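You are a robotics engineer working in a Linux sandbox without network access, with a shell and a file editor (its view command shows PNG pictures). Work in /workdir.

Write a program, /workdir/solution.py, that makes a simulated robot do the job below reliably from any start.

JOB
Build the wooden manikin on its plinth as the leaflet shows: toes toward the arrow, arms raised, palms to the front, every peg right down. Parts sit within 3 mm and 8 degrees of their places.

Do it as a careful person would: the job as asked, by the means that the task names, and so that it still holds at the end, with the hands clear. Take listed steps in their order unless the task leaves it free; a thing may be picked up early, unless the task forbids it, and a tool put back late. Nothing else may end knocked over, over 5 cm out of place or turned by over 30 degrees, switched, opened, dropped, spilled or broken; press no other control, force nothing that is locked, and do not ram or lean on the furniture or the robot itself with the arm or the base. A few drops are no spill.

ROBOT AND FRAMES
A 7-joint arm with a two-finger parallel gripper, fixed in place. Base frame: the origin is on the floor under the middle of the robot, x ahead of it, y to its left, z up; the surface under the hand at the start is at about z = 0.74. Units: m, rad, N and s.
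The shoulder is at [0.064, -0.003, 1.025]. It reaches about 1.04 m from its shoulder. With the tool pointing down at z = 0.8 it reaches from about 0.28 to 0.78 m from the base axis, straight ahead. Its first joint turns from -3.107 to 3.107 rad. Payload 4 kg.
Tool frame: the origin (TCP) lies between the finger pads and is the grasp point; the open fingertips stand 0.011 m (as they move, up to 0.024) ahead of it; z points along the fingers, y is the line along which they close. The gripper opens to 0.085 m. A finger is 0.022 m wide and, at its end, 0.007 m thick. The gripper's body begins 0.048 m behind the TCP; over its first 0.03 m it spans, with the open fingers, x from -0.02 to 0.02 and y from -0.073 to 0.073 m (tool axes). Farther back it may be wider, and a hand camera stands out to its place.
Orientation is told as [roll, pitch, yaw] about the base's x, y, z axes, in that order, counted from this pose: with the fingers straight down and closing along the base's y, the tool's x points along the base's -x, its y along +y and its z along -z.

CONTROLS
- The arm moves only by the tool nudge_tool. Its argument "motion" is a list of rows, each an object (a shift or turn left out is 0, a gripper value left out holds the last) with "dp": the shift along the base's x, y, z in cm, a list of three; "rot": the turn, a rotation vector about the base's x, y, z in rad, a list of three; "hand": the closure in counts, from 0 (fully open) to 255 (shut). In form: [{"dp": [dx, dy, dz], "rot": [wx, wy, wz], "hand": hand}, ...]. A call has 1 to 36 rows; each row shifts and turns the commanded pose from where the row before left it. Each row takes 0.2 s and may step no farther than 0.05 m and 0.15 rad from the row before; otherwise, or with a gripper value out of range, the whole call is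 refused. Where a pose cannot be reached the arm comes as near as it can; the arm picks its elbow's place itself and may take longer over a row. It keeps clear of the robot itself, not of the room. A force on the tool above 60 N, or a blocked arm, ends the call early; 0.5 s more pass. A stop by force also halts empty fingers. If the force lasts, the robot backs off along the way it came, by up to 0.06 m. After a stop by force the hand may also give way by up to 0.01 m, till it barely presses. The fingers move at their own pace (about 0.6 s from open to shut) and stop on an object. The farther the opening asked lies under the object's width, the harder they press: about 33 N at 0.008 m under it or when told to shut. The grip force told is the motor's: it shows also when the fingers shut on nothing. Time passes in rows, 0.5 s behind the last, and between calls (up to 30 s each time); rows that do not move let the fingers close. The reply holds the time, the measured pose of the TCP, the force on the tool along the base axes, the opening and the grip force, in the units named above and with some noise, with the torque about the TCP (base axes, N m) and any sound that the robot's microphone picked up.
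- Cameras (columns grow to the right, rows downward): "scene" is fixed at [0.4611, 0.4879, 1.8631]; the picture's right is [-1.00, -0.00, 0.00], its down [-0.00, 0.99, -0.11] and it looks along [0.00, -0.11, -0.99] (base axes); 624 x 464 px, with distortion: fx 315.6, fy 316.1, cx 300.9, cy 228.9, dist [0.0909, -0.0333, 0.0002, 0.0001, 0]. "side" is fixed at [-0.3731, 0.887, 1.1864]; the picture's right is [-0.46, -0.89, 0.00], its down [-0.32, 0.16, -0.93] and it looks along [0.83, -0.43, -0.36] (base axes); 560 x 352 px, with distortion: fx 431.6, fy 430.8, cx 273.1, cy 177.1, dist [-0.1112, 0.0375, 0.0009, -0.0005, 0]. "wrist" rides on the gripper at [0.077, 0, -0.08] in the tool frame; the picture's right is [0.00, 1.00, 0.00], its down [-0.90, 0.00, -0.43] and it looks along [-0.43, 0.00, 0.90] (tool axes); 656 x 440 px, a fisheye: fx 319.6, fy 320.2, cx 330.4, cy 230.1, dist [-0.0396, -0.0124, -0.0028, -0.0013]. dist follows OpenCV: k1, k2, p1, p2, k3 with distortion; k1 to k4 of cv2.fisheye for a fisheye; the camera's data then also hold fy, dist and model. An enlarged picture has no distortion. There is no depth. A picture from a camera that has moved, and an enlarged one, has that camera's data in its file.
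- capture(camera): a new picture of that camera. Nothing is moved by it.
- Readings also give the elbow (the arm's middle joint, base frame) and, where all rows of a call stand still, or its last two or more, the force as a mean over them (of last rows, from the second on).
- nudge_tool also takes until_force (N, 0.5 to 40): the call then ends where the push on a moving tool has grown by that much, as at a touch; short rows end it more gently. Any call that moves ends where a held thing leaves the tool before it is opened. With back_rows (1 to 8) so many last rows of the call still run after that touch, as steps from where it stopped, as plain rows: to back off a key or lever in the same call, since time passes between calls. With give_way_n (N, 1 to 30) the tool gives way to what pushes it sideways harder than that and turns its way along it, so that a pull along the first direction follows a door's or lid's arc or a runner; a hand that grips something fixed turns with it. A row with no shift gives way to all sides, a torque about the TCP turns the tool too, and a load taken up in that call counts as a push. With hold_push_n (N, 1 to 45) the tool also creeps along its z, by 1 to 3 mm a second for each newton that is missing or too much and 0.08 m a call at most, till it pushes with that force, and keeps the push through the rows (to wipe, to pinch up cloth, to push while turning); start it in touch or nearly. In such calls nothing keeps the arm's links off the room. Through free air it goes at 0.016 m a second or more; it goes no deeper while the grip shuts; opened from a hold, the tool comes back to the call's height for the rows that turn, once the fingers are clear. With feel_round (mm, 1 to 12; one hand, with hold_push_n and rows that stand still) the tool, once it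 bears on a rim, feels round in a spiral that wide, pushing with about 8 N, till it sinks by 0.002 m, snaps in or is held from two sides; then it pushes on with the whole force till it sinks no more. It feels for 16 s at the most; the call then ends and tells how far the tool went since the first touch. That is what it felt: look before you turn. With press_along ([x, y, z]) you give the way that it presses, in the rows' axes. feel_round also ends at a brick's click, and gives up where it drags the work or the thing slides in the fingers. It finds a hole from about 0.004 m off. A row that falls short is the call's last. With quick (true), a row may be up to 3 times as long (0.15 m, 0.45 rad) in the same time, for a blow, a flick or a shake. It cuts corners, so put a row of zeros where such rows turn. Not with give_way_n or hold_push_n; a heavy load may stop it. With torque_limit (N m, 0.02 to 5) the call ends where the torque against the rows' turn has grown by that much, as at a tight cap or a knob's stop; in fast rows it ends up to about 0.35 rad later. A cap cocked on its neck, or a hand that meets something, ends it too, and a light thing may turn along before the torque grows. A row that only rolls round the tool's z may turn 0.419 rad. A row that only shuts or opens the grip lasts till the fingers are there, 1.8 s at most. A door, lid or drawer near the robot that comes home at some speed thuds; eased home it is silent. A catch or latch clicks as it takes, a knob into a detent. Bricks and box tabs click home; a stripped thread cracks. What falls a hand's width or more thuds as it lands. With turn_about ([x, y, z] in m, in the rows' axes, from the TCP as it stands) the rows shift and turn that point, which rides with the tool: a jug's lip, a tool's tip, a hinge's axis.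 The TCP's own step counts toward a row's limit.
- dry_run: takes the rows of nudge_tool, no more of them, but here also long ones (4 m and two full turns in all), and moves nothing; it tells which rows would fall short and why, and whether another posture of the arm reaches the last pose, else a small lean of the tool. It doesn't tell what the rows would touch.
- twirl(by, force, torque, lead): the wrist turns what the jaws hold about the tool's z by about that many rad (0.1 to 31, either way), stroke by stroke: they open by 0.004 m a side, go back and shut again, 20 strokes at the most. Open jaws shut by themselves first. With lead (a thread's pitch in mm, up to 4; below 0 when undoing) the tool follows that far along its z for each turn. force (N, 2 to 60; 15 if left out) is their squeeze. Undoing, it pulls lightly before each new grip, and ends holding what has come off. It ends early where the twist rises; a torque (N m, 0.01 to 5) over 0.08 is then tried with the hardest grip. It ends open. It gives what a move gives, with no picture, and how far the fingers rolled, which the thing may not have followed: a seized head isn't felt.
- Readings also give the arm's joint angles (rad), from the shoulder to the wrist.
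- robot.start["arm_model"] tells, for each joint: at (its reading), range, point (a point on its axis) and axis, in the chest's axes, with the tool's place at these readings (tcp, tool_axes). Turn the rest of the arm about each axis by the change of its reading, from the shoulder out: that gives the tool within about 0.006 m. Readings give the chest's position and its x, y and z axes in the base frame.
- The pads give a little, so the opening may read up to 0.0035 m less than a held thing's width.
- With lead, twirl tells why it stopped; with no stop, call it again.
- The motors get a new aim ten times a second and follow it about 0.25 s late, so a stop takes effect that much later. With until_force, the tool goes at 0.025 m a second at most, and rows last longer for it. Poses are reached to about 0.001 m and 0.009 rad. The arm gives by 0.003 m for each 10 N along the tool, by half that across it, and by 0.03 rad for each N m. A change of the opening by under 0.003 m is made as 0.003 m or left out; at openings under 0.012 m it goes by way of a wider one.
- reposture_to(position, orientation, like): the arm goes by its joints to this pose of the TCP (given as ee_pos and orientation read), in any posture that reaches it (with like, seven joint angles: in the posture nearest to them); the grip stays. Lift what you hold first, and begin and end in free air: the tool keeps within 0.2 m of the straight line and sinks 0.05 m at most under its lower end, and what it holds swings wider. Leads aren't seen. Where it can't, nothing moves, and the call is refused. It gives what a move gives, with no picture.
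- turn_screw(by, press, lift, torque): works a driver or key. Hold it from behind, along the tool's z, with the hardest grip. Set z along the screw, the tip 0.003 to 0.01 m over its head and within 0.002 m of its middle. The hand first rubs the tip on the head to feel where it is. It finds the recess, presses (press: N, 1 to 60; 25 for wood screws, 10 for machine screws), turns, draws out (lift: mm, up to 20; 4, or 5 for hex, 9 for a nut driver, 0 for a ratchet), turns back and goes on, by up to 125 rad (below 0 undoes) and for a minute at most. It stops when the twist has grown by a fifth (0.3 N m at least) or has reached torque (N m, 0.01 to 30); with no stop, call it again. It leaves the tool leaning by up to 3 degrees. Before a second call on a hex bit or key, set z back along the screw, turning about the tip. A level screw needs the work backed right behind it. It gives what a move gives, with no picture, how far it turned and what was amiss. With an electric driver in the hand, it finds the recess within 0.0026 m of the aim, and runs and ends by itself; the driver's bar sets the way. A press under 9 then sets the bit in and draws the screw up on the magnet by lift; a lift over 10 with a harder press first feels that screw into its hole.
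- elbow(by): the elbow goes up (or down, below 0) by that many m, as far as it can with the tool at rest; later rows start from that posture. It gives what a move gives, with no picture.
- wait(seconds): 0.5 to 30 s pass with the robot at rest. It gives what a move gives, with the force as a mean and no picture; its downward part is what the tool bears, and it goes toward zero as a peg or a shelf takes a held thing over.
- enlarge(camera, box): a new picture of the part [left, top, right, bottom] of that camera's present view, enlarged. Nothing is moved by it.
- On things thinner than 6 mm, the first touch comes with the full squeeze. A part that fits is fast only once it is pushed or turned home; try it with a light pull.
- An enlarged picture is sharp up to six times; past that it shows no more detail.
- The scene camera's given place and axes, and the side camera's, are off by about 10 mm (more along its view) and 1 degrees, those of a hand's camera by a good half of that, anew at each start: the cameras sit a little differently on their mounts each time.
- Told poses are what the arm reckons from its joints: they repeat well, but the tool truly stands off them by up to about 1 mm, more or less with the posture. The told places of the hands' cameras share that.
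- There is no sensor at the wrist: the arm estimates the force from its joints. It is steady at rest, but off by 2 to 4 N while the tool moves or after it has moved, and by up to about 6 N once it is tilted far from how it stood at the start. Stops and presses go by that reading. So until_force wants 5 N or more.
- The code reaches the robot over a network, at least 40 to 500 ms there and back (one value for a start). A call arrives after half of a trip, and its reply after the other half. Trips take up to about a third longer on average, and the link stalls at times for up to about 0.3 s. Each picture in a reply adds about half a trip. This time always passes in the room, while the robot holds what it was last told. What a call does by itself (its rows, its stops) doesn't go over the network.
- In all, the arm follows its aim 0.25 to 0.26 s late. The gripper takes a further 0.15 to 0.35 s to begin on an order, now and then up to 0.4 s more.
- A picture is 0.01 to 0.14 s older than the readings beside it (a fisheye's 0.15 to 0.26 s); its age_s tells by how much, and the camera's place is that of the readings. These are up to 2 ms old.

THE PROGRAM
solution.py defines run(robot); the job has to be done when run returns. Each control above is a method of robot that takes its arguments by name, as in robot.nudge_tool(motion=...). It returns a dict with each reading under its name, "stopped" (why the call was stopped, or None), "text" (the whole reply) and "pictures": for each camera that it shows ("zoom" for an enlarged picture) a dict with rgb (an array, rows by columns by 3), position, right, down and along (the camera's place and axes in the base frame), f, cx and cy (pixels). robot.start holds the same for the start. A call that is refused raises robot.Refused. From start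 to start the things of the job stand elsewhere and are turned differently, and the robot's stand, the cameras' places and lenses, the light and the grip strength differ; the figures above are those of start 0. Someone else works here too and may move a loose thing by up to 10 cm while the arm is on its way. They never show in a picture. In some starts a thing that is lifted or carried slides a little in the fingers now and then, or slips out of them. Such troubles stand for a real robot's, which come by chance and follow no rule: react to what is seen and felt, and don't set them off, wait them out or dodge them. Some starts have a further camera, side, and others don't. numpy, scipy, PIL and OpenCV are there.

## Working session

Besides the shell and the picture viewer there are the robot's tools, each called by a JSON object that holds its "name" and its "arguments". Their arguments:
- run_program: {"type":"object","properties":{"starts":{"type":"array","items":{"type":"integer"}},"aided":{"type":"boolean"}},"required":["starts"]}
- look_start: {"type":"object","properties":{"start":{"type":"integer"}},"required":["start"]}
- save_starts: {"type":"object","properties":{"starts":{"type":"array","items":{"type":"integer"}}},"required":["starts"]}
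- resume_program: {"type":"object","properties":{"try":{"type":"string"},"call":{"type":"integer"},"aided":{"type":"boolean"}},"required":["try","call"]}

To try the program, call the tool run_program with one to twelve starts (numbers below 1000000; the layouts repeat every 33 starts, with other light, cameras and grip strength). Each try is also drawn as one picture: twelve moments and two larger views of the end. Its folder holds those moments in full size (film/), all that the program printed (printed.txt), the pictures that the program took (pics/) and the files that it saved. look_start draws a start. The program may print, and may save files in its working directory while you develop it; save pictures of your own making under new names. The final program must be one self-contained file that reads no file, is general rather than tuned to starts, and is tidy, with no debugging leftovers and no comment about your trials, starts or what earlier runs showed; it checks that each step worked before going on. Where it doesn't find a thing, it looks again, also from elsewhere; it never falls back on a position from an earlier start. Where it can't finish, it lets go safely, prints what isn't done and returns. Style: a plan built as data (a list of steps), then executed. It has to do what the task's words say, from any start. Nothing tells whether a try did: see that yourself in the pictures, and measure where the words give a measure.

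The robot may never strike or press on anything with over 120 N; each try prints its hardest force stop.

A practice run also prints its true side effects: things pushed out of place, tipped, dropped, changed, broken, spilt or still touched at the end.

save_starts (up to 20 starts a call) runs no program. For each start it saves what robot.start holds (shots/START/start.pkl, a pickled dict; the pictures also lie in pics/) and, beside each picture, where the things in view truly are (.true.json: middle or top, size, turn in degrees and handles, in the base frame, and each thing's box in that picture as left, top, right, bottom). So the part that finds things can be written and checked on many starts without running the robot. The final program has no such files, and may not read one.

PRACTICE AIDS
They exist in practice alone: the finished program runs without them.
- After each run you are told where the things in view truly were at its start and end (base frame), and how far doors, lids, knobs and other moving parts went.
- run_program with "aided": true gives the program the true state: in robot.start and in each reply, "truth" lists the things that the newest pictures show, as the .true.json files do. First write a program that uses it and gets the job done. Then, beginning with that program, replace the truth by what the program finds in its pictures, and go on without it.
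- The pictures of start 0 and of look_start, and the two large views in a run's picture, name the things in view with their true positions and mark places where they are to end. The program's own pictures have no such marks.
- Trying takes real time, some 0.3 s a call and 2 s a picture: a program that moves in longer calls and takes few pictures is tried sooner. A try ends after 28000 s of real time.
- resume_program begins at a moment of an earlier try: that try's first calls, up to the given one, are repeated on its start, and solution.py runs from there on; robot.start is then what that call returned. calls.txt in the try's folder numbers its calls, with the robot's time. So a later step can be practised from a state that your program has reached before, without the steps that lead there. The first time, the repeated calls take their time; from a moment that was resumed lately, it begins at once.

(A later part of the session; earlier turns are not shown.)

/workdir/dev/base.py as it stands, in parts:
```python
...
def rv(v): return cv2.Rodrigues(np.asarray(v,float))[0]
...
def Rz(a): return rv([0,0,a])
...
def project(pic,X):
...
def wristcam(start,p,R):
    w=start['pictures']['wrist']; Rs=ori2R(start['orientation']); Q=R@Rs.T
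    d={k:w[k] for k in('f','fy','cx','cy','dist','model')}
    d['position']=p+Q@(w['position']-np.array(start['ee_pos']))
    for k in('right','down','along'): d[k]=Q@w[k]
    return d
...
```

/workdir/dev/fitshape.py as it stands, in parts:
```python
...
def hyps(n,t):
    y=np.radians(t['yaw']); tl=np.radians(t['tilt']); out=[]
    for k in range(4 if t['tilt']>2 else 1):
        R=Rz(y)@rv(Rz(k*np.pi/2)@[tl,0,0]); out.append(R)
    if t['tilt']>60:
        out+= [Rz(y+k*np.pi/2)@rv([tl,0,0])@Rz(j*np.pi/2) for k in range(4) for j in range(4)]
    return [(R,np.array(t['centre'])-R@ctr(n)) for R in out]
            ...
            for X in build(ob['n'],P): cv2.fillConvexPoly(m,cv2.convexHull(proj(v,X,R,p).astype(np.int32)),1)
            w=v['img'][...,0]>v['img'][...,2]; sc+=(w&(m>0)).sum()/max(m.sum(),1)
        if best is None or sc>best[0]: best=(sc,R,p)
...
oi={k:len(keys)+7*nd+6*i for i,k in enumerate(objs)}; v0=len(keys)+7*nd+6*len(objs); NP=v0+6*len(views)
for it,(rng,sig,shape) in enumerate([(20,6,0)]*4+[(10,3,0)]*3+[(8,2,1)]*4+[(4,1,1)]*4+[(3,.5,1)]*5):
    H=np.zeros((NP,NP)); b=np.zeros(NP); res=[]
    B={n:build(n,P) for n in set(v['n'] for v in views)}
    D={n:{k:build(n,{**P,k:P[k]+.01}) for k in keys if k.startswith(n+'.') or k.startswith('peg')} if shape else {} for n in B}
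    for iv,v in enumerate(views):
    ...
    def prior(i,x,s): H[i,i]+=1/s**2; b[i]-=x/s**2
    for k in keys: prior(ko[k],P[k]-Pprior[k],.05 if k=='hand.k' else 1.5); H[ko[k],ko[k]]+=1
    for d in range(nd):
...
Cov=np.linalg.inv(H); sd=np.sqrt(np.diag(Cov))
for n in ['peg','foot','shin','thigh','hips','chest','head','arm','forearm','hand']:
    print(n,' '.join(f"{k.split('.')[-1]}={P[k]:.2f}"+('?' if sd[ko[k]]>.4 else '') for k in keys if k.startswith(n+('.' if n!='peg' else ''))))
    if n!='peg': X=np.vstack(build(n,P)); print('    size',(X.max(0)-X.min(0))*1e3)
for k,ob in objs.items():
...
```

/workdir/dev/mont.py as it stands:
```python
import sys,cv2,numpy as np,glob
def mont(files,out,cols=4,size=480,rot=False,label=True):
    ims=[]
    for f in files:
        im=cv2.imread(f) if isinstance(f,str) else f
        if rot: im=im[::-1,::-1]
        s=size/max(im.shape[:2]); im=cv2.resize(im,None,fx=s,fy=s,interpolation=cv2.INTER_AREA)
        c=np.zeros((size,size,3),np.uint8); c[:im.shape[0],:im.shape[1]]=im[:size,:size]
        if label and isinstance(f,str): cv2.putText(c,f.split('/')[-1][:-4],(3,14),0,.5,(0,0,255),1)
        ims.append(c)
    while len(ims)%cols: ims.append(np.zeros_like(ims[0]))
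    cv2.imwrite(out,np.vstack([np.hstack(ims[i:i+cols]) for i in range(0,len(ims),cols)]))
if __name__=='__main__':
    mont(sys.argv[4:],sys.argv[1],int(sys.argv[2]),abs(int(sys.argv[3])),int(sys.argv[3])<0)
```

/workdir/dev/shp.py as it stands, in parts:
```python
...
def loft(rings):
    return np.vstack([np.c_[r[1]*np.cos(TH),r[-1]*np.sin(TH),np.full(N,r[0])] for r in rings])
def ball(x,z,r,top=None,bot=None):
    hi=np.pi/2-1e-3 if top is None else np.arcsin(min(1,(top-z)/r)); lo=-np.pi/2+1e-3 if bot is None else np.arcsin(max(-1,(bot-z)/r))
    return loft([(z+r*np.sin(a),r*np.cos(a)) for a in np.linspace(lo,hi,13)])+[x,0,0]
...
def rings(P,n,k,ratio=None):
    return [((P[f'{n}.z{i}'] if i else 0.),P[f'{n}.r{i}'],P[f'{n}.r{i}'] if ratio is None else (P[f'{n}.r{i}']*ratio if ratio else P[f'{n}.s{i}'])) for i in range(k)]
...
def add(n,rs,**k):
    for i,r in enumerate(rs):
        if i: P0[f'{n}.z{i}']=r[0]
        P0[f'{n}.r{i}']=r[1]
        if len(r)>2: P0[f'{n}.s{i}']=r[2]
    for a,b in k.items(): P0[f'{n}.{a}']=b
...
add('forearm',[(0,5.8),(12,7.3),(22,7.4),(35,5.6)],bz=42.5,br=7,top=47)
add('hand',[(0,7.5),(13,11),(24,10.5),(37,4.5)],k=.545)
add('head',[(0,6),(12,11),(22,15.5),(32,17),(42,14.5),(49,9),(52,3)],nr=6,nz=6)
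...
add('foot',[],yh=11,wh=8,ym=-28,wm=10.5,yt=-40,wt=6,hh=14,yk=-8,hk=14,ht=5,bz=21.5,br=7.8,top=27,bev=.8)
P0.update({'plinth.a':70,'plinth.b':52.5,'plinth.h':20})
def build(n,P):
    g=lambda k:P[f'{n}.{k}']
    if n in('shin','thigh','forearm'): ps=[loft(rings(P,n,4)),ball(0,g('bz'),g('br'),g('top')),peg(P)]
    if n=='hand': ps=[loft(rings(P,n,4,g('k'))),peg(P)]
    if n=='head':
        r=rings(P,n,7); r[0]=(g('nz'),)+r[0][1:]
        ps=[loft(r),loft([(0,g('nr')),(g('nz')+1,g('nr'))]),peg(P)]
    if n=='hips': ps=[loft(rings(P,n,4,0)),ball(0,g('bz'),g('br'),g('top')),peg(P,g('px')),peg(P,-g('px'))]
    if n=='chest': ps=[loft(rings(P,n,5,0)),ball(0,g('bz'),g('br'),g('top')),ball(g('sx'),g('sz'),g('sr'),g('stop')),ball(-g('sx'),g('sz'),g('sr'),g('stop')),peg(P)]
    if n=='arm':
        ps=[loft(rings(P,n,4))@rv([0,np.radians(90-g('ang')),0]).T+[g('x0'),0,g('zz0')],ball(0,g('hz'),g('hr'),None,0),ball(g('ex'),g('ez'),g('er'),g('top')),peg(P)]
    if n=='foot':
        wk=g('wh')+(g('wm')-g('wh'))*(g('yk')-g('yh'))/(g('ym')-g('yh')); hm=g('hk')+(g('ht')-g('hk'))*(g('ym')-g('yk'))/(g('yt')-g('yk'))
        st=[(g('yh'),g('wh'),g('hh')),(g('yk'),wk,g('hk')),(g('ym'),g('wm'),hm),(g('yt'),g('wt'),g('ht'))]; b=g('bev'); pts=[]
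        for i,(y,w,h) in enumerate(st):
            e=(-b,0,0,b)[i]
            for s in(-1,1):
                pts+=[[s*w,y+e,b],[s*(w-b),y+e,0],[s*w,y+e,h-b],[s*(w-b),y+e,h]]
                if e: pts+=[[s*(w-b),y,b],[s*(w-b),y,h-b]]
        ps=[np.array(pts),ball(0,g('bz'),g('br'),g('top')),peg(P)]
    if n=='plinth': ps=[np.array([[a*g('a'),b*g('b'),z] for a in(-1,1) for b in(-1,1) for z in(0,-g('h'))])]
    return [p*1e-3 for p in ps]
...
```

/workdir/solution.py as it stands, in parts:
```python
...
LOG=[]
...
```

View /workdir/tmp/a.png

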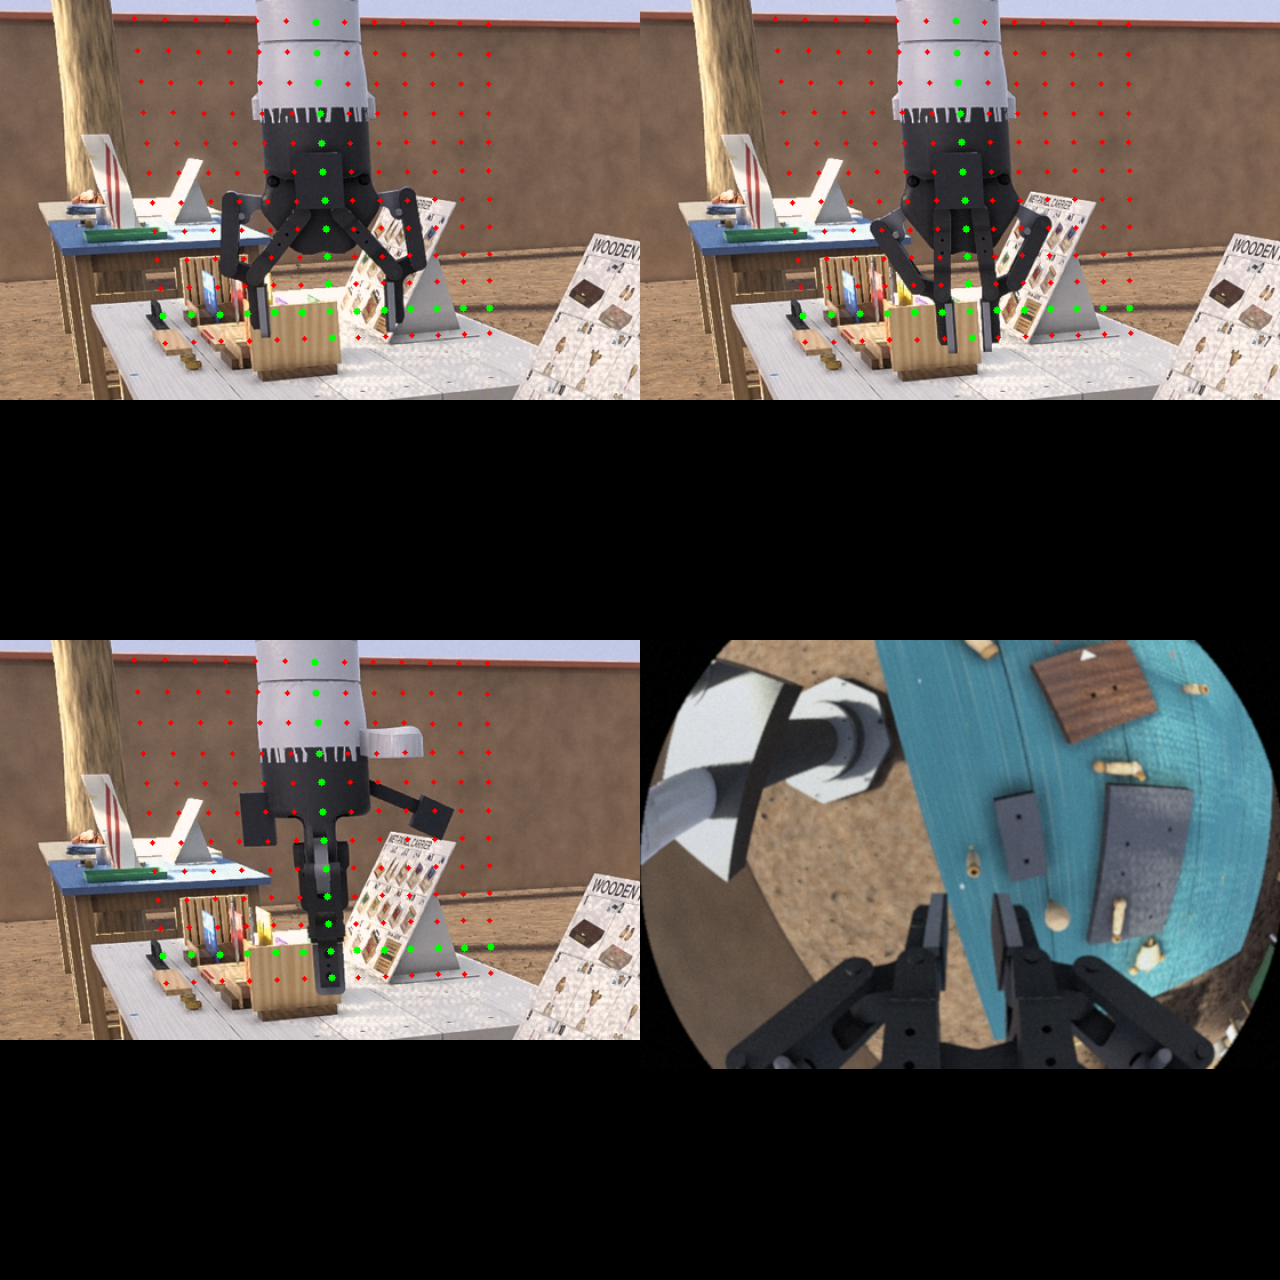

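View /workdir/tmp/b.png

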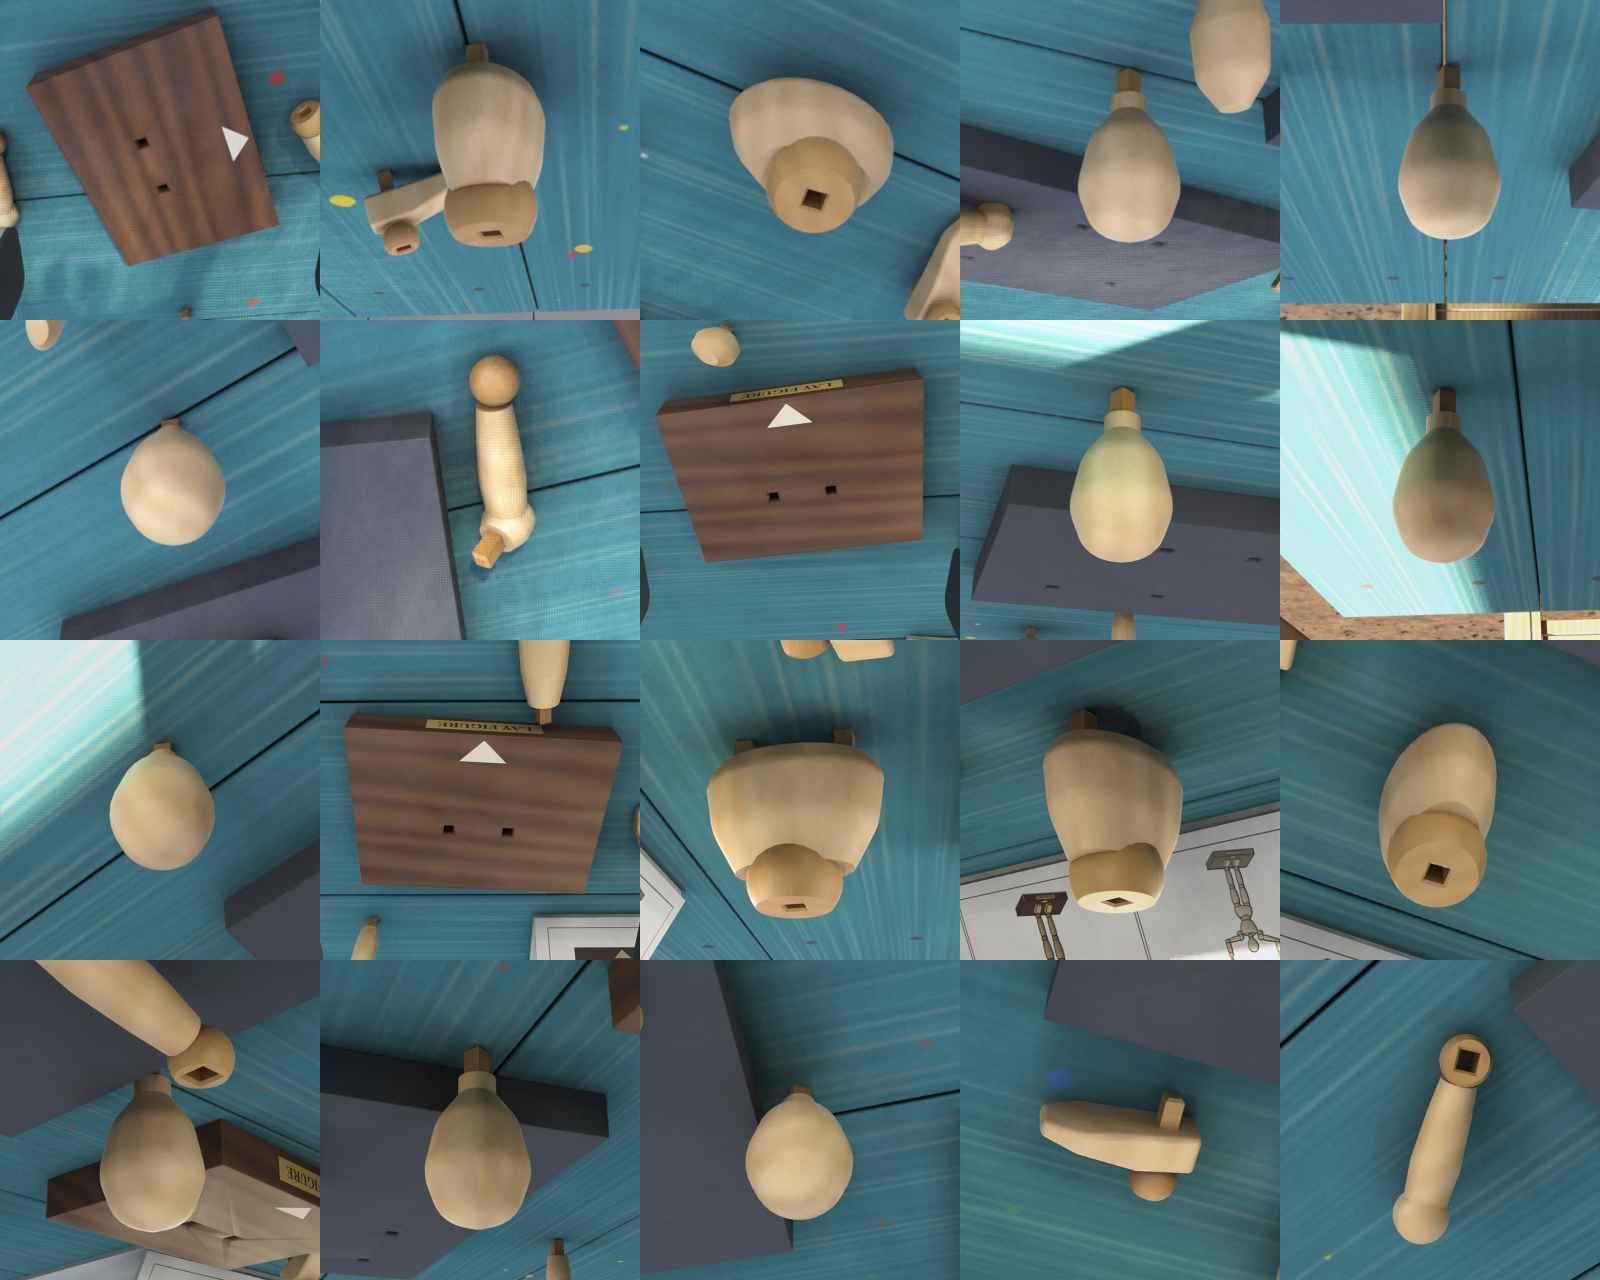

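```bash
cd /workdir/dev; python3 - <<'E'
import json
s=open('shp.py').read()
a=s.index("add('hand'"); b=s.index("P0.update({'plinth.a'")
s=s[:a]+'''add('hand',[(0,7.5),(11,10.8),(22,10.6),(31,8),(36.1,4.1)],k=.55)
add('head',[(0,6),(10,9.5),(16,13),(24,16),(32,16.8),(40,15),(46,11),(50,5.5),(51.3,1)],nr=6.3,nz=5.5)
add('hips',[(0,26),(6.2,29.6),(18,28.3),(28,24.5),(36.6,19)],k=.62,bz=39.15,br=15.08,top=48.24,px=17)
add('chest',[(0,16),(9,21.5),(22,25.5),(34,28),(42,26.5),(48,17)],k=.64,bz=53.56,br=8,top=58.3,sx=35,sz=43.8,sr=9,stop=49.3)
add('arm',[(0,7.27),(13,8.2),(28.7,7.2),(41.4,5.87)],ang=15,x0=5.4,zz0=9,ex=51.9,ez=23.7,er=8.05,top=28.5)
add('hub',[(0,6.5),(4,8.7),(9,9.1),(14,7),(17.5,3),(18.3,.5)])
add('foot',[],yh=11,wh=6.9,ym=-28.6,wm=10.3,yt=-40.1,wt=6.2,hh=14.3,yk=-8.5,hk=14.1,ht=5.4,bz=21.43,br=8.05,top=26.23,bev=1.2,dh=0,dk=0,dm=0,dt=0,dhm=0,dwk=0,dyh=0,dyt=0)
'''+s[b:]
s=s.replace("rings(P,n,4,g('k'))","rings(P,n,5,g('k'))").replace("r=rings(P,n,7)","r=rings(P,n,9)").replace("loft(rings(P,n,4,0))","loft(rings(P,n,5,g('k')))").replace("loft(rings(P,n,5,0))","loft(rings(P,n,6,g('k')))")
s=s.replace("ball(0,g('hz'),g('hr'),None,0)","loft(rings(P,'hub',6))")
s=s.replace("(g('yk'),wk,g('hk')),(g('ym'),g('wm'),hm)","(g('yk'),wk+g('dwk'),g('hk')),(g('ym'),g('wm'),hm+g('dhm'))")
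s=s.replace("""                pts+=[[s*w,y+e,b],[s*(w-b),y+e,0],[s*w,y+e,h-b],[s*(w-b),y+e,h]]
                if e: pts+=[[s*(w-b),y,b],[s*(w-b),y,h-b]]""","""                v=w+g('d'+'hkmt'[i]); y2=y+(g('dyh'),0,0,g('dyt'))[i]
                pts+=[[s*w,y+e,b],[s*(w-b),y+e,0],[s*v,y2+e,h-b],[s*(v-b),y2+e,h],[s*(w-.3*b),y+e,.3*b],[s*(v-.3*b),y2+e,h-.3*b]]
                if e: pts+=[[s*(w-b),y,b],[s*(v-b),y2,h-b],[s*(w-.42*b),y+.42*e,.42*b],[s*(v-.42*b),y2+.42*e,h-.42*b]]""")
open('shp.py','w').write(s)
P=json.load(open('P.json')); P={k:v for k,v in P.items() if k.split('.')[0] in('pegw','pegl','shin','thigh','forearm')}; json.dump(P,open('P.json','w'))
s=open('fitshape.py').read()
s=s.replace("k.startswith(n+'.') or k.startswith('peg')}","k.startswith(n+'.') or k.startswith('peg') or (n=='arm' and k.startswith('hub'))}").replace("k=='hand.k'","k.endswith('.k')")
s=s.replace("'arm','forearm','hand']:","'arm','hub','forearm','hand']:").replace("if n!='peg': X","if n not in('peg','hub'): X")
s=s.replace("""    if t['tilt']>60:
        out+=""","""    if t['tilt']>60:
        out+=[Rz(y+k*np.pi/2)@rv(Rz(j*np.pi/6)@[tl,0,0]) for k in range(1) for j in range(12)]+""")
s=s.replace("sc+=(w&(m>0)).sum()/max(m.sum(),1)","sc+=(w&(m>0)).sum()/max(m.sum(),1)+1e-6*(w&(m>0)).sum()")
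s=s.replace("[(20,6,0)]*4","[(40,15,0)]*5+[(20,6,0)]*4")
open('fitshape.py','w').write(s)
E
python3 fitshape.py 007_start3:3 008_start14:14 008_start17:17 008_start6:6 | grep -v ctr
```

```text
res [0.132 0.132 0.139 0.146 0.151 0.158 0.044 0.268 0.156 0.121 0.11  0.115 0.106 0.08  0.144 0.11  0.237 0.244 0.09  0.087 0.061 0.12  0.095 0.38  0.146 0.196
 0.216 0.252 0.267 0.191 0.123 0.186 0.239 0.205 0.621 0.122 0.145 0.249 0.285 0.165 0.233 0.533 0.311]
HE mrad mm [[-1.457 -0.032 11.791  0.464  0.833  7.758  0.   ]
 [-2.929  7.941 -3.407 -4.496  3.1   -7.169 -0.   ]
 [ 4.049 -0.429 -6.663 -0.076  5.29  -5.66   0.   ]
 [-1.552  4.865  4.542 -0.045 -5.682  1.83  -0.   ]]
dv rms [0.383 0.313 0.131 0.123 0.162 0.16 ]
peg pegw=3.04 pegl=10.51
foot yh=11.01 wh=7.04 ym=-28.06 wm=10.22 yt=-40.25 wt=6.48 hh=14.33 yk=-8.14? hk=14.42? ht=5.81 bz=21.26 br=8.02 top=26.04 bev=1.82 dh=-0.31 dk=-0.41? dm=-0.47 dt=-0.24 dhm=-0.33 dwk=-0.41? dyh=-0.04 dyt=0.21
    size [20.447 51.259 36.546]
shin r0=6.27 z1=16.03? r1=8.45 z2=37.76 r2=9.09 z3=53.02? r3=7.23 bz=58.68 br=9.06 top=63.98
    size [18.171 18.171 74.488]
thigh r0=7.87 z1=16.41 r1=11.05 z2=39.13 r2=12.24 z3=54.50 r3=9.84 bz=59.77 br=10.54 top=66.16
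    size [24.472 24.472 76.67 ]
hips r0=26.09 z1=6.43 r1=29.44 z2=19.69 r2=27.47 z3=23.77 r3=26.10 z4=36.53 r4=19.08 k=0.62 bz=39.05 br=15.02 top=48.05 px=17.01
    size [58.873 36.51  58.563]
chest r0=16.01 z1=8.03 r1=21.00 z2=27.41 r2=27.31 z3=36.54 r3=28.32 z4=41.36 r4=26.96 z5=46.64 r5=20.07 k=0.64 bz=53.42 br=7.99 top=58.18 sx=35.05 sz=43.74 sr=9.01 stop=49.18
    size [88.028 36.296 68.694]
head r0=5.86? z1=14.26 r1=12.19 z2=17.36 r2=13.76 z3=29.72 r3=16.53 z4=34.09 r4=16.67 z5=42.18 r5=13.91 z6=45.39 r6=12.05 z7=48.09 r7=8.75 z8=50.41 r8=2.53? nr=6.21 nz=5.60?
    size [33.34  33.34  60.918]
arm r0=7.24 z1=12.96? r1=8.18 z2=29.23? r2=7.15 z3=41.19? r3=5.86 ang=14.50 x0=5.54? zz0=9.58 ex=51.91 ez=23.75 er=8.04 top=28.56
    size [69.047 18.264 39.074]
hub r0=6.81 z1=5.87 r1=9.13 z2=9.49 r2=9.01 z3=14.41 r3=7.76 z4=17.94 r4=3.35 z5=18.30? r5=0.50?
forearm r0=6.45 z1=10.64? r1=7.72 z2=24.59? r2=7.58 z3=34.47 r3=6.09 bz=41.53 br=7.55 top=46.06
    size [15.44  15.44  56.574]
hand r0=7.53 z1=12.07 r1=10.82 z2=24.62? r2=10.04 z3=28.20 r3=9.12 z4=36.06 r4=4.06 k=0.55
    size [21.649 11.996 46.575]
```

View /workdir/tmp/fit1.png

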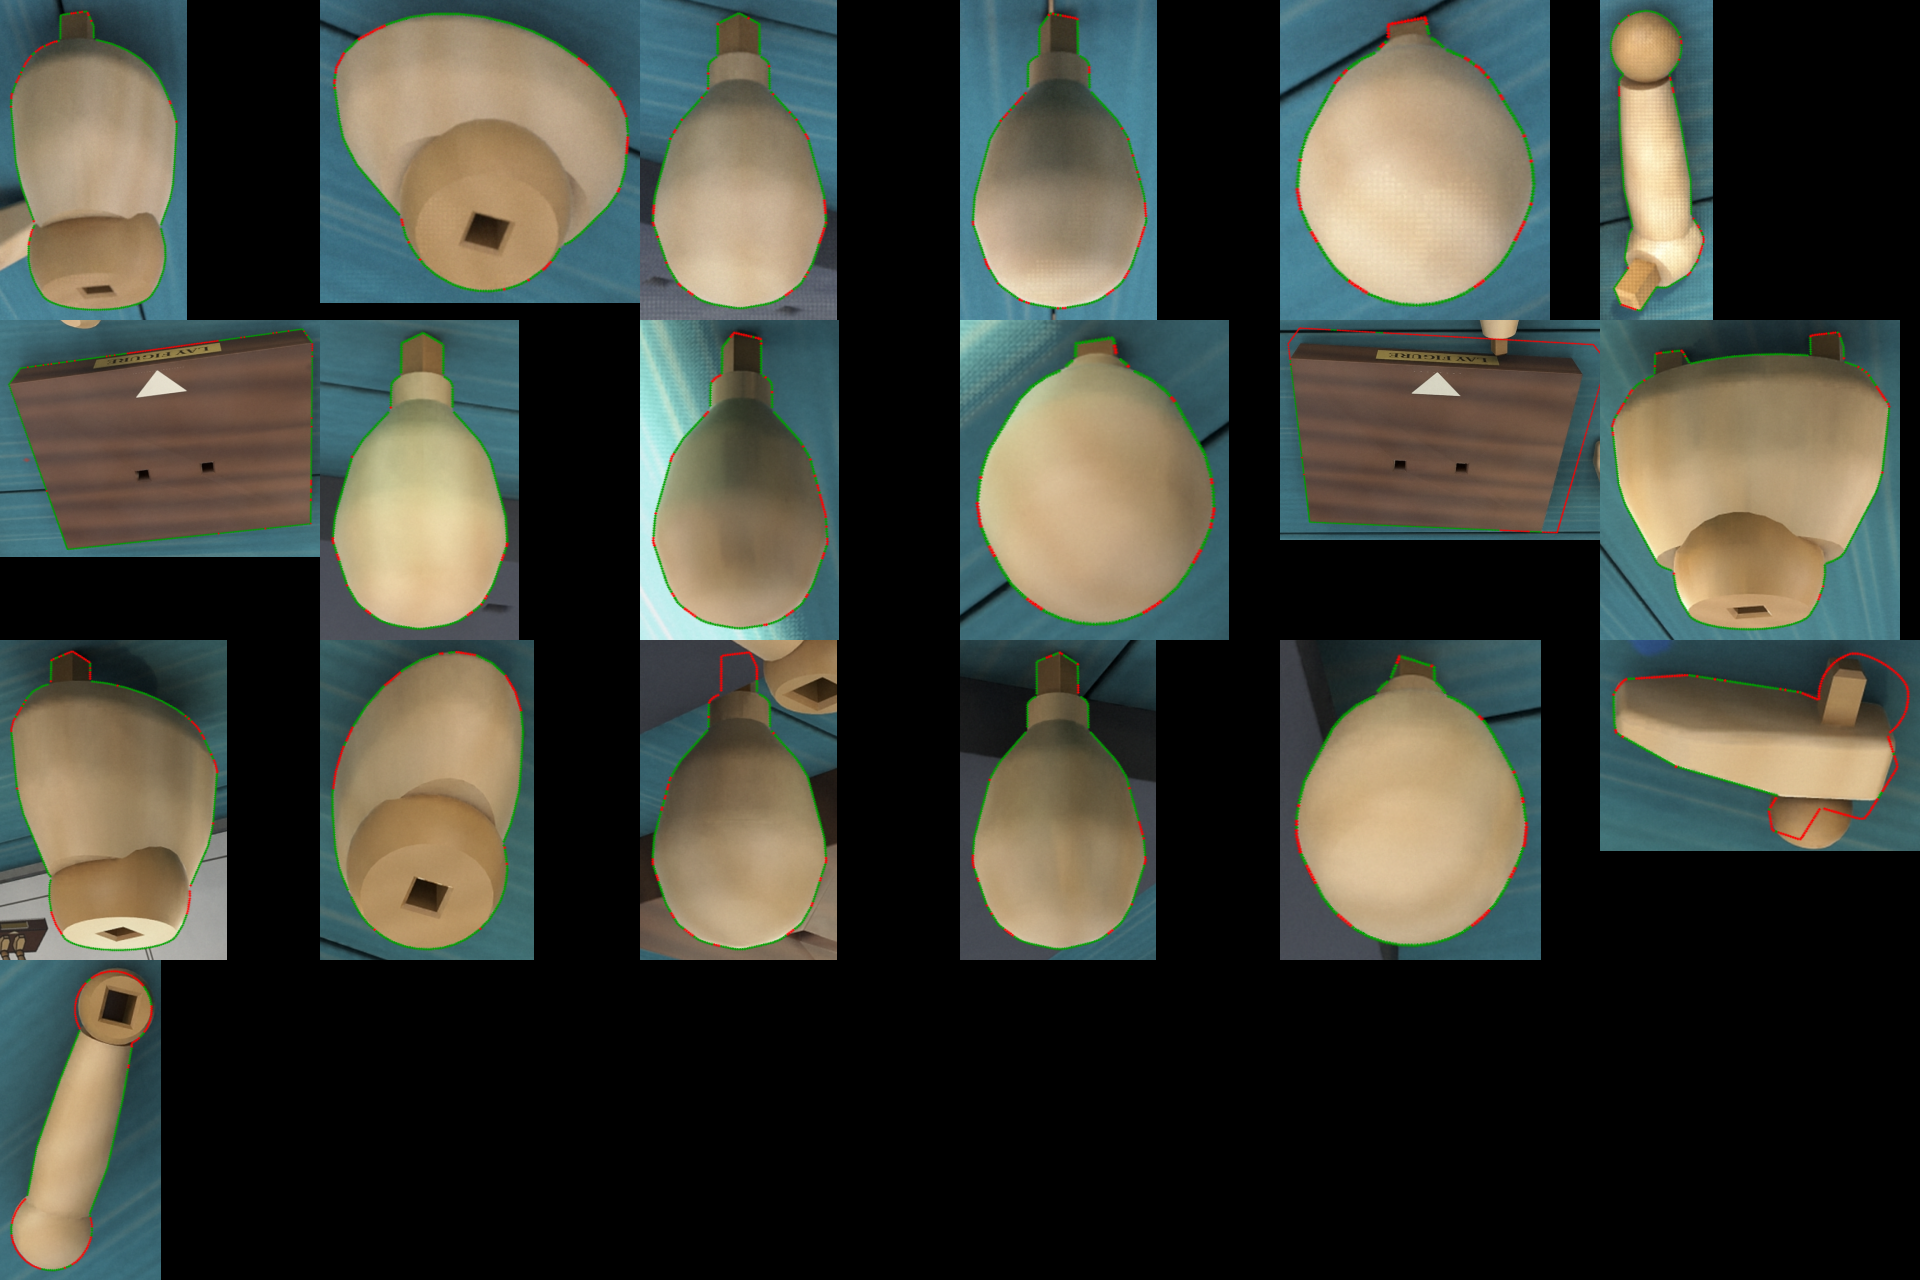

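```bash
df -h /workdir | tail -1; mkdir -p /workdir/dev/src; cd /workdir/dev/src; cat > 00_head.py <<'E'
"""Builds the wooden manikin on its plinth, in the leaflet's order.

The hand camera is calibrated on the plinth, and every part is found by fitting its outline to
enlarged pictures. Each step of PLAN takes one part, measures it in the fingers, pushes its peg
home and looks whether it sits. Lengths are in metres, except in the part drawings (millimetres).
Poses are 4 x 4 matrices in the base frame.
"""
import itertools
from dataclasses import dataclass, field

import cv2
import numpy as np
from scipy import ndimage
from scipy.spatial import ConvexHull, cKDTree
from scipy.spatial.transform import Rotation

MM = 0.001
DEG = np.pi / 180
X, Y, Z = np.eye(3)


class Trouble(Exception):
    """A step did not work, and may be tried again."""


# ---------------------------------------------------------------- geometry

def unit(v):
    v = np.asarray(v, float)
    return v / np.linalg.norm(v, axis=-1, keepdims=True)


def turn(vector):
    return cv2.Rodrigues(np.asarray(vector, float))[0]


def turn_vector(R):
    return Rotation.from_matrix(R).as_rotvec()


def pose(R=np.eye(3), p=(0, 0, 0)):
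    T = np.eye(4)
    T[:3, :3], T[:3, 3] = R, p
    return T


def flat_pose(x, y, z, yaw=0.0):
    return pose(turn(Z * yaw), (x, y, z))


def inverse(T):
    return pose(T[:3, :3].T, -T[:3, :3].T @ T[:3, 3])


def apply(T, points):
    return np.asarray(points) @ T[:3, :3].T + T[:3, 3]


def shifted(T, shift):
    return pose(T[:3, :3], T[:3, 3] + shift)


def difference(A, B):
    """The turn vector and the shift that lead from pose B to pose A."""
    return turn_vector(A[:3, :3] @ B[:3, :3].T), A[:3, 3] - B[:3, 3]


def tipped_up(direction):
    """The shortest turn that takes a direction to the vertical."""
    direction = unit(direction)
    axis = np.cross(direction, Z)
    sine = np.linalg.norm(axis)
    return turn((axis / sine if sine > 1e-9 else X) * np.arctan2(sine, direction[2]))


def heading(v):
    return float(np.arctan2(v[1], v[0]))


def wrapped(angle, period=2 * np.pi):
    return (angle + period / 2) % period - period / 2


def thinned(points, cell):
    return points[np.unique(np.round(points / cell), axis=0, return_index=True)[1]]


def box_corners(low, high):
    return np.array(list(itertools.product(*zip(low, high))), float)


def skin(corners, cell):
    """Points all over the convex hull of some corners."""
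    points = [corners]
    for a, b, c in corners[ConvexHull(corners).simplices]:
        n = int(max(np.linalg.norm([b - a, c - a, c - b], axis=1)) / cell * 1.5) + 1
        i, j = np.triu_indices(n + 1)
        points.append(a + np.outer(i, b - a) / n + np.outer(j - i, c - a) / n)
    return thinned(np.vstack(points), cell)

E
cat > 10_models.py <<'E'

# ---------------------------------------------------------------- the parts
# A part's origin is the root of its peg, z runs up the figure and the figure faces -y.

TABLE = 0.74
TRAY_HEIGHT = 17 * MM
PLINTH_HEIGHT = 20 * MM
PEG = 10.5 * MM
MOUTH, BORE, CHAMFER = 3.75 * MM, 2.95 * MM, 0.8 * MM


def turned(rings, squash=1.0):
    """A turned piece from (height, radius) pairs; squash flattens it from front to back."""
    a = np.arange(32) * np.pi / 16
    return np.vstack([np.c_[r * np.cos(a), r * squash * np.sin(a), np.full(32, z)] for z, r in rings])


def ball(x, z, radius, top):
    a = np.linspace(-1.5, np.arcsin((top - z) / radius), 13)
    return turned(zip(z + radius * np.sin(a), radius * np.cos(a))) + X * x


def peg(x=0):
    return np.vstack([box_corners((x - 3, -3, -10.1), (x + 3, 3, 0)),
                      box_corners((x - 2.6, -2.6, -10.5), (x + 2.6, 2.6, -10.1))])


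def shoe(sections, bevel=1.8):
    """A bevelled block from (y, half width at the sole, half width at the top, height) sections."""
    points = []
    for i, (y, sole, top, height) in enumerate(sections):
        inward = -1 if i == 0 else 1 if i == len(sections) - 1 else 0
        for width, z, up in ((sole, 0, 1), (top, height, -1)):
            for a, b, c in bevel * np.array([(0, 1, 1), (1, 1, 0), (1, 0, 1), (.3, 1, .3), (.42, .42, .42)]):
                points += [(side * (width - a), y + inward * b, z + up * c) for side in (-1, 1)]
    return np.array(points)


@dataclass(eq=False)
class Kind:
    name: str
    pieces: list      # convex pieces
    sockets: list     # the middle of each socket's mouth
    ways: int         # in how many turns about z it looks the same
    rests: list       # directions that point up when it lies or stands on a flat top
    grips: list       # (point, closing line, cost)

    def __post_init__(self):
        self.pieces = [np.asarray(piece, float) * MM for piece in self.pieces]
        self.sockets = [np.array(socket, float) * MM for socket in self.sockets]
        self.grips = [(np.array(point) * MM, unit(line), cost) for point, line, cost in self.grips]
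        self.corners = np.vstack(self.pieces)
        self.middle = (self.corners.min(0) + self.corners.max(0)) / 2
        self.skin = np.vstack([skin(piece, 2.5 * MM) for piece in self.pieces])
        self.rough = [piece[ConvexHull(piece).vertices] if len(piece) < 100 else
                      piece.reshape(-1, 32, 3)[:, ::2].reshape(-1, 3) for piece in self.pieces]


def all_round(heights):
    """Grips across a round part at some (height, cost) pairs, closing from any side."""
    return [((0, 0, z), (np.cos(a), np.sin(a), 0), cost)
            for z, cost in heights for a in np.arange(12) * np.pi / 12]


PLINTH = Kind('plinth', [box_corners((-70, -52.5, -20), (70, 52.5, 0))],
              [(-17, 7.5, 0), (17, 7.5, 0)], 1, [Z], [])
ARROW = np.array([(-12, -38, 0), (12, -38, 0), (0, -50, 0)]) * MM
FOOT = Kind('foot',
            [shoe([(11, 7, 6.7, 14.3), (-8.1, 8.2, 7.8, 14.4), (-28.1, 10.2, 9.7, 8.7), (-40.2, 6.5, 6.2, 5.8)]),
             ball(0, 21.2, 8, 26), peg()],
            [(0, 0, 26)], 1, [Z, (0, .28, .96), X, -X, (0, -.3, -1)], [])
SHIN = Kind('shin', [turned([(0, 6.25), (16, 8.45), (37.8, 9.05), (53, 7.2)]), ball(0, 58.7, 9.05, 64), peg()],
            [(0, 0, 64)], 4, [Z, (1, 0, .03), -Z], [])
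THIGH = Kind('thigh', [turned([(0, 7.85), (16.4, 11.05), (39.1, 12.2), (54.5, 9.8)]), ball(0, 59.7, 10.5, 66), peg()],
             [(0, 0, 66)], 4, [Z, (1, 0, .05), -Z], [])
HIPS = Kind('hips',
            [turned([(0, 26.1), (6.4, 29.4), (19.7, 27.5), (23.8, 26.1), (36.5, 19.1)], .62),
             ball(0, 39, 15, 48), peg(-17), peg(17)],
            [(0, 0, 48)], 2, [Z, (0, 1, -.09), -Z], [])
CHEST = Kind('chest',
             [turned([(0, 16), (8, 21), (27.4, 27.3), (36.5, 28.3), (41.4, 27), (46.6, 20.1)], .64),
              ball(0, 53.3, 8, 58), ball(-35, 43.6, 9, 49), ball(35, 43.6, 9, 49), peg()],
             [(0, 0, 58), (-35, 0, 49), (35, 0, 49)], 2, [Z, (0, 1, .21), (.8, 0, .6)], [])
HEAD = Kind('head',
            [turned([(5.6, 5.9), (14.3, 12.2), (17.4, 13.8), (29.7, 16.5), (34.1, 16.7), (42.2, 13.9),
                     (45.4, 12.05), (48.1, 8.75), (50.6, 2.5)]), turned([(0, 6.2), (6.6, 6.2)]), peg()],
            [], 4, [Z, (1, 0, .25)], [])
UPPER_ARM = Kind('upper arm',
                 [turned([(0, 7.25), (13, 8.2), (29.2, 7.15), (41.2, 5.85)]) @ turn(Y * 75.5 * DEG).T + (5.55, 0, 9.55),
                  turned([(0, 6.8), (5.9, 9.1), (9.5, 9), (14.4, 7.75), (17.9, 3.35), (18.3, .5)]),
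                  ball(52, 23.7, 8, 28.5), peg()],
                 [(52, 0, 28.5)], 1, [Z, (-.45, 0, .89), Y, -Y, (.15, .58, -.8), (.15, -.58, -.8)], [])
FOREARM = Kind('forearm', [turned([(0, 6.45), (10.6, 7.7), (24.6, 7.55), (34.5, 6.1)]), ball(0, 41.5, 7.5, 46), peg()],
               [(0, 0, 46)], 4, [Z, X, -Z], [])
HAND = Kind('hand', [turned([(0, 7.5), (12.1, 10.8), (24.6, 10.05), (28.2, 9.1), (36, 4.05)], .55), peg()],
            [], 2, [Z, (0, 1, -.03)], [])

E
cat > 30_arm.py <<'E'

# ---------------------------------------------------------------- the arm

DOWN = np.diag([-1.0, 1.0, -1.0])
FULL_OPENING = 0.085


def about(axis, angles):
    return Rotation.from_rotvec(np.outer(angles, axis)).as_matrix()


class Linkage:
    """The arm with its elbow straight above the line from shoulder to wrist, for planning."""

    FLIP = np.diag([-1.0, -1.0, 1.0])
    LOW = np.array([-2.6, -0.6, 0.3, -2.1, 0.3, -2.88])
    HIGH = np.array([2.6, 1.6, 2.42, 2.1, 1.97, 2.88])

    def __init__(self, start):
        model = start['arm_model']
        joints = np.array(model['point'])
        self.shoulder = np.array(start['chest position']) + (joints[0, 0], joints[0, 1], joints[1, 2])
        self.upper, self.fore = np.linalg.norm(joints[[3, 5]] - joints[[1, 3]], axis=1)
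        self.hand = np.linalg.norm(model['tcp'] - joints[5])

    def solve(self, poses):
        """Six joint angles for each tool pose, and by how much they keep off their limits."""
        T = np.reshape(poses, (-1, 4, 4))
        d = T[:, :3, 3] - self.hand * T[:, :3, 2] - self.shoulder
        reach, a, b = np.linalg.norm(d, axis=1), self.upper, self.fore
        swing = np.arctan2(d[:, 1], d[:, 0])
        bend = np.arccos(np.clip((reach ** 2 - a * a - b * b) / (2 * a * b), -1, 1))
        lean = np.arccos(d[:, 2] / reach) - np.arctan2(b * np.sin(bend), a + b * np.cos(bend))
        M = (about(Z, swing) @ about(Y, lean + bend)).transpose(0, 2, 1) @ T[:, :3, :3] @ self.FLIP
        q = np.c_[swing, lean, bend, -np.arctan2(M[:, 1, 2], M[:, 0, 2]),
                  np.arccos(np.clip(M[:, 2, 2], -1, 1)), -np.arctan2(M[:, 2, 1], -M[:, 2, 0])]
        return q, np.minimum(q - self.LOW, self.HIGH - q).min(1)

    def place(self, angles):
        """Tool poses, elbows and wrists for rows of joint angles."""
        q = np.atleast_2d(angles)
        upper = about(Z, q[:, 0]) @ about(Y, q[:, 1])
        fore = upper @ about(Y, q[:, 2])
        T = np.tile(np.eye(4), (len(q), 1, 1))
        T[:, :3, :3] = fore @ about(Z, -q[:, 3]) @ about(Y, q[:, 4]) @ about(Z, -q[:, 5]) @ self.FLIP
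        elbow = self.shoulder + self.upper * upper[:, :, 2]
        wrist = elbow + self.fore * fore[:, :, 2]
        T[:, :3, 3] = wrist + self.hand * T[:, :3, 2]
        return T, elbow, wrist


def line_between(A, B, step, turn_step=0.1):
    """Poses on the straight way from A to B, without A."""
    spin, shift = difference(B, A)
    n = int(max(np.linalg.norm(shift) / step, np.linalg.norm(spin) / turn_step)) + 1
    return [pose(turn(spin * k / n) @ A[:3, :3], A[:3, 3] + shift * k / n) for k in range(1, n + 1)]


class Arm:
    def __init__(self, robot):
        self.robot = robot
        self.linkage = Linkage(robot.start)
        self.note(robot.start)

    def note(self, reply):
        self.reply = reply
        self.tool = pose(Rotation.from_euler('xyz', reply['orientation']).as_matrix() @ DOWN, reply['ee_pos'])
        self.opening = reply['opening']
        self.force = np.array(reply['wrist_force'])
        return reply

    def angles(self):
        """The present posture in the linkage's terms."""
        q = self.linkage.solve(self.tool)[0][0]
        roll = self.reply['joint angles'][6]
        q[5] = roll + wrapped(q[5] - roll)
        return q

    def follow(self, poses, **options):
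        """Moves through poses that lie a row apart; tells why it stopped, if it did."""
        rows = []
        for before, after in zip([self.tool, *poses], poses):
            spin, shift = difference(after, before)
            rows.append({'dp': (shift * 100).tolist(), 'rot': spin.tolist()})
        for i in range(0, len(rows), 36):
            if self.note(self.robot.nudge_tool(motion=rows[i:i + 36], **options))['stopped']:
                return self.reply['stopped']
        return None

    def straight(self, goal, step=0.03, **options):
        return self.follow(line_between(self.tool, goal, step), **options)

    def settle(self, goal, within=0.2 * MM, tries=4):
        """Trims the pose until the readings agree with the goal."""
        for _ in range(tries):
            spin, shift = difference(goal, self.tool)
            if np.linalg.norm(shift) < within and np.linalg.norm(spin) < 0.004:
                break
            self.straight(goal, 0.01)

    def open_to(self, width):
        counts = int(round(255 * np.clip(1 - width / FULL_OPENING, 0, 1)))
        self.note(self.robot.nudge_tool(motion=[{'hand': counts}]))

    def rest(self, seconds=0.5):
        self.note(self.robot.wait(seconds=seconds))

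E
cd /workdir; cat > dev/collect.py <<'E'

import pickle, json
def run(robot):
    import sys; sys.path.insert(0,'/workdir/dev')
    from base import project, wristcam
    A=Arm(robot); K=A.linkage; T=robot.start['truth']; LOG=[]
    w=robot.start['pictures']['wrist']
    mount=inverse(A.tool)@pose(np.c_[w['right'],w['down'],w['along']],w['position'])
    mount[:3,:3]=Rotation.from_matrix(mount[:3,:3]).as_matrix()
    def jmove(G):
        q0=A.angles(); q1,m=K.solve(G)
        if m[0]<0: return False
        P=K.place(np.linspace(q0,q1[0],400))[0]; out=[]; last=A.tool
        for i,p in enumerate(P):
            s,d=difference(p,last)
            if np.linalg.norm(s)>.12 or np.linalg.norm(d)>.04 or i==399: out.append(p); last=p
        st=A.follow(out); s,d=difference(G,A.tool)
        print('t%.0f'%A.reply['t'],st,np.round(s*1e3),np.round(d*1e3,1),A.reply['joint angles'],np.round(q1[0],2))
        return True
    def cam(eye,target,up):
        a=unit(np.array(target)-eye); r=unit(np.cross(a,up)); return pose(np.c_[r,np.cross(a,r),a],eye)@inverse(mount)
    def zoom(P,size,tag):
        c=wristcam(robot.start,A.tool[:3,3],A.tool[:3,:3]); u=project(c,P)[0]; h=size/2/np.linalg.norm(P-c['position'])*c['f']
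        box=[int(max(0,u[0]-h)),int(max(0,u[1]-h)),int(min(656,u[0]+h)),int(min(440,u[1]+h))]
        try: LOG.append((tag,P,robot.enlarge(camera='wrist',box=box)['pictures']['zoom']))
        except robot.Refused as e: print('refused',e)
    A.straight(shifted(A.tool,Z*max(0,1.07-A.tool[2,3])))
    P=np.array([t['centre'] for t in T]); a0=heading(P[0])
    azs=a0+np.array([-50,-25,0,25,50])*DEG
    eyes=[np.array([.06+.45*np.cos(a),.45*np.sin(a),1.17]) for a in azs]
    D=np.linalg.norm(P[:,None]-np.array(eyes),axis=2); best=np.argsort(D,1)[:,:3]
    for k,(a,e) in enumerate(zip(azs,eyes)):
        o=np.array([np.cos(a),np.sin(a),0])
        if not jmove(cam(e,e-Z+o*.05,o)): print('noik'); continue
        A.rest()
        LOG.append(('survey',None,robot.capture(camera='wrist')['pictures']['wrist']))
        for i in range(1,len(P)):
            if k in best[i]: zoom(P[i],.13,'part')
    o=np.array([np.cos(a0),np.sin(a0),0]); s=np.cross(Z,o)
    for off,up in ((s*.16,s),(o*0,-s+o*.3),(-s*.16,-s),(-s*.14,o),(-o*.1,o),(s*.14,o),(o*0,s-o*.3)):
        if jmove(cam(P[0]+off+Z*.29,P[0],up)): A.rest(); zoom(P[0],.2,'plinth')
        else: print('noik')
    for l in LOG: l[2]['rgb']=cv2.imencode('.png',l[2]['rgb'])[1]
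    pickle.dump((T,LOG),open('log.pkl','wb'))
E
cat dev/src/00_head.py dev/src/10_models.py dev/src/30_arm.py dev/collect.py > solution.py; time python3 -c "
import solution as S, pickle, numpy as np
for s in (0,3,8):
    st=pickle.load(open(f'shots/{s}/start.pkl','rb'))
    class R: start=st
    A=S.Arm(R); q=A.angles(); print(q.round(2),st['joint angles'],np.abs(A.linkage.place(q)[0][0]-A.tool).max(),A.linkage.shoulder,A.linkage.upper,A.linkage.fore,A.linkage.hand)
print([len(k.skin) for k in (S.FOOT,S.CHEST,S.PLINTH)])
"
```

```text
/dev/vda        252G  1.7G   80G   3% /
[ 0.9   0.32  1.67 -0.    1.15  2.24] [0.88, 0.323, -0.024, 1.667, 0.009, 1.152, 2.236] 2.220446049250313e-16 [0.0601 0.     1.0249] 0.42070782022681724 0.31444314271422746 0.30950008077543373
[-0.75  0.35  1.53 -0.    1.26 -2.39] [-0.696, 0.346, 0.08, 1.538, -0.03, 1.26, -2.361] 2.220446049250313e-16 [0.06   0.     1.0247] 0.4207870839272517 0.31449492841697785 0.30950016155084636
[-0.01  0.32  1.45  0.    1.37  3.16] [-0.686, 0.55, -1.138, 1.419, 0.499, 1.485, 2.71] 4.440892098500626e-16 [6.0100e-02 1.0000e-04 1.0249e+00] 0.42081284438571975 0.31446820189011154 0.3095013247144509
[705, 2143, 6274]
real	0m0.883s
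user	0m0.921s
sys	0m0.048s
```

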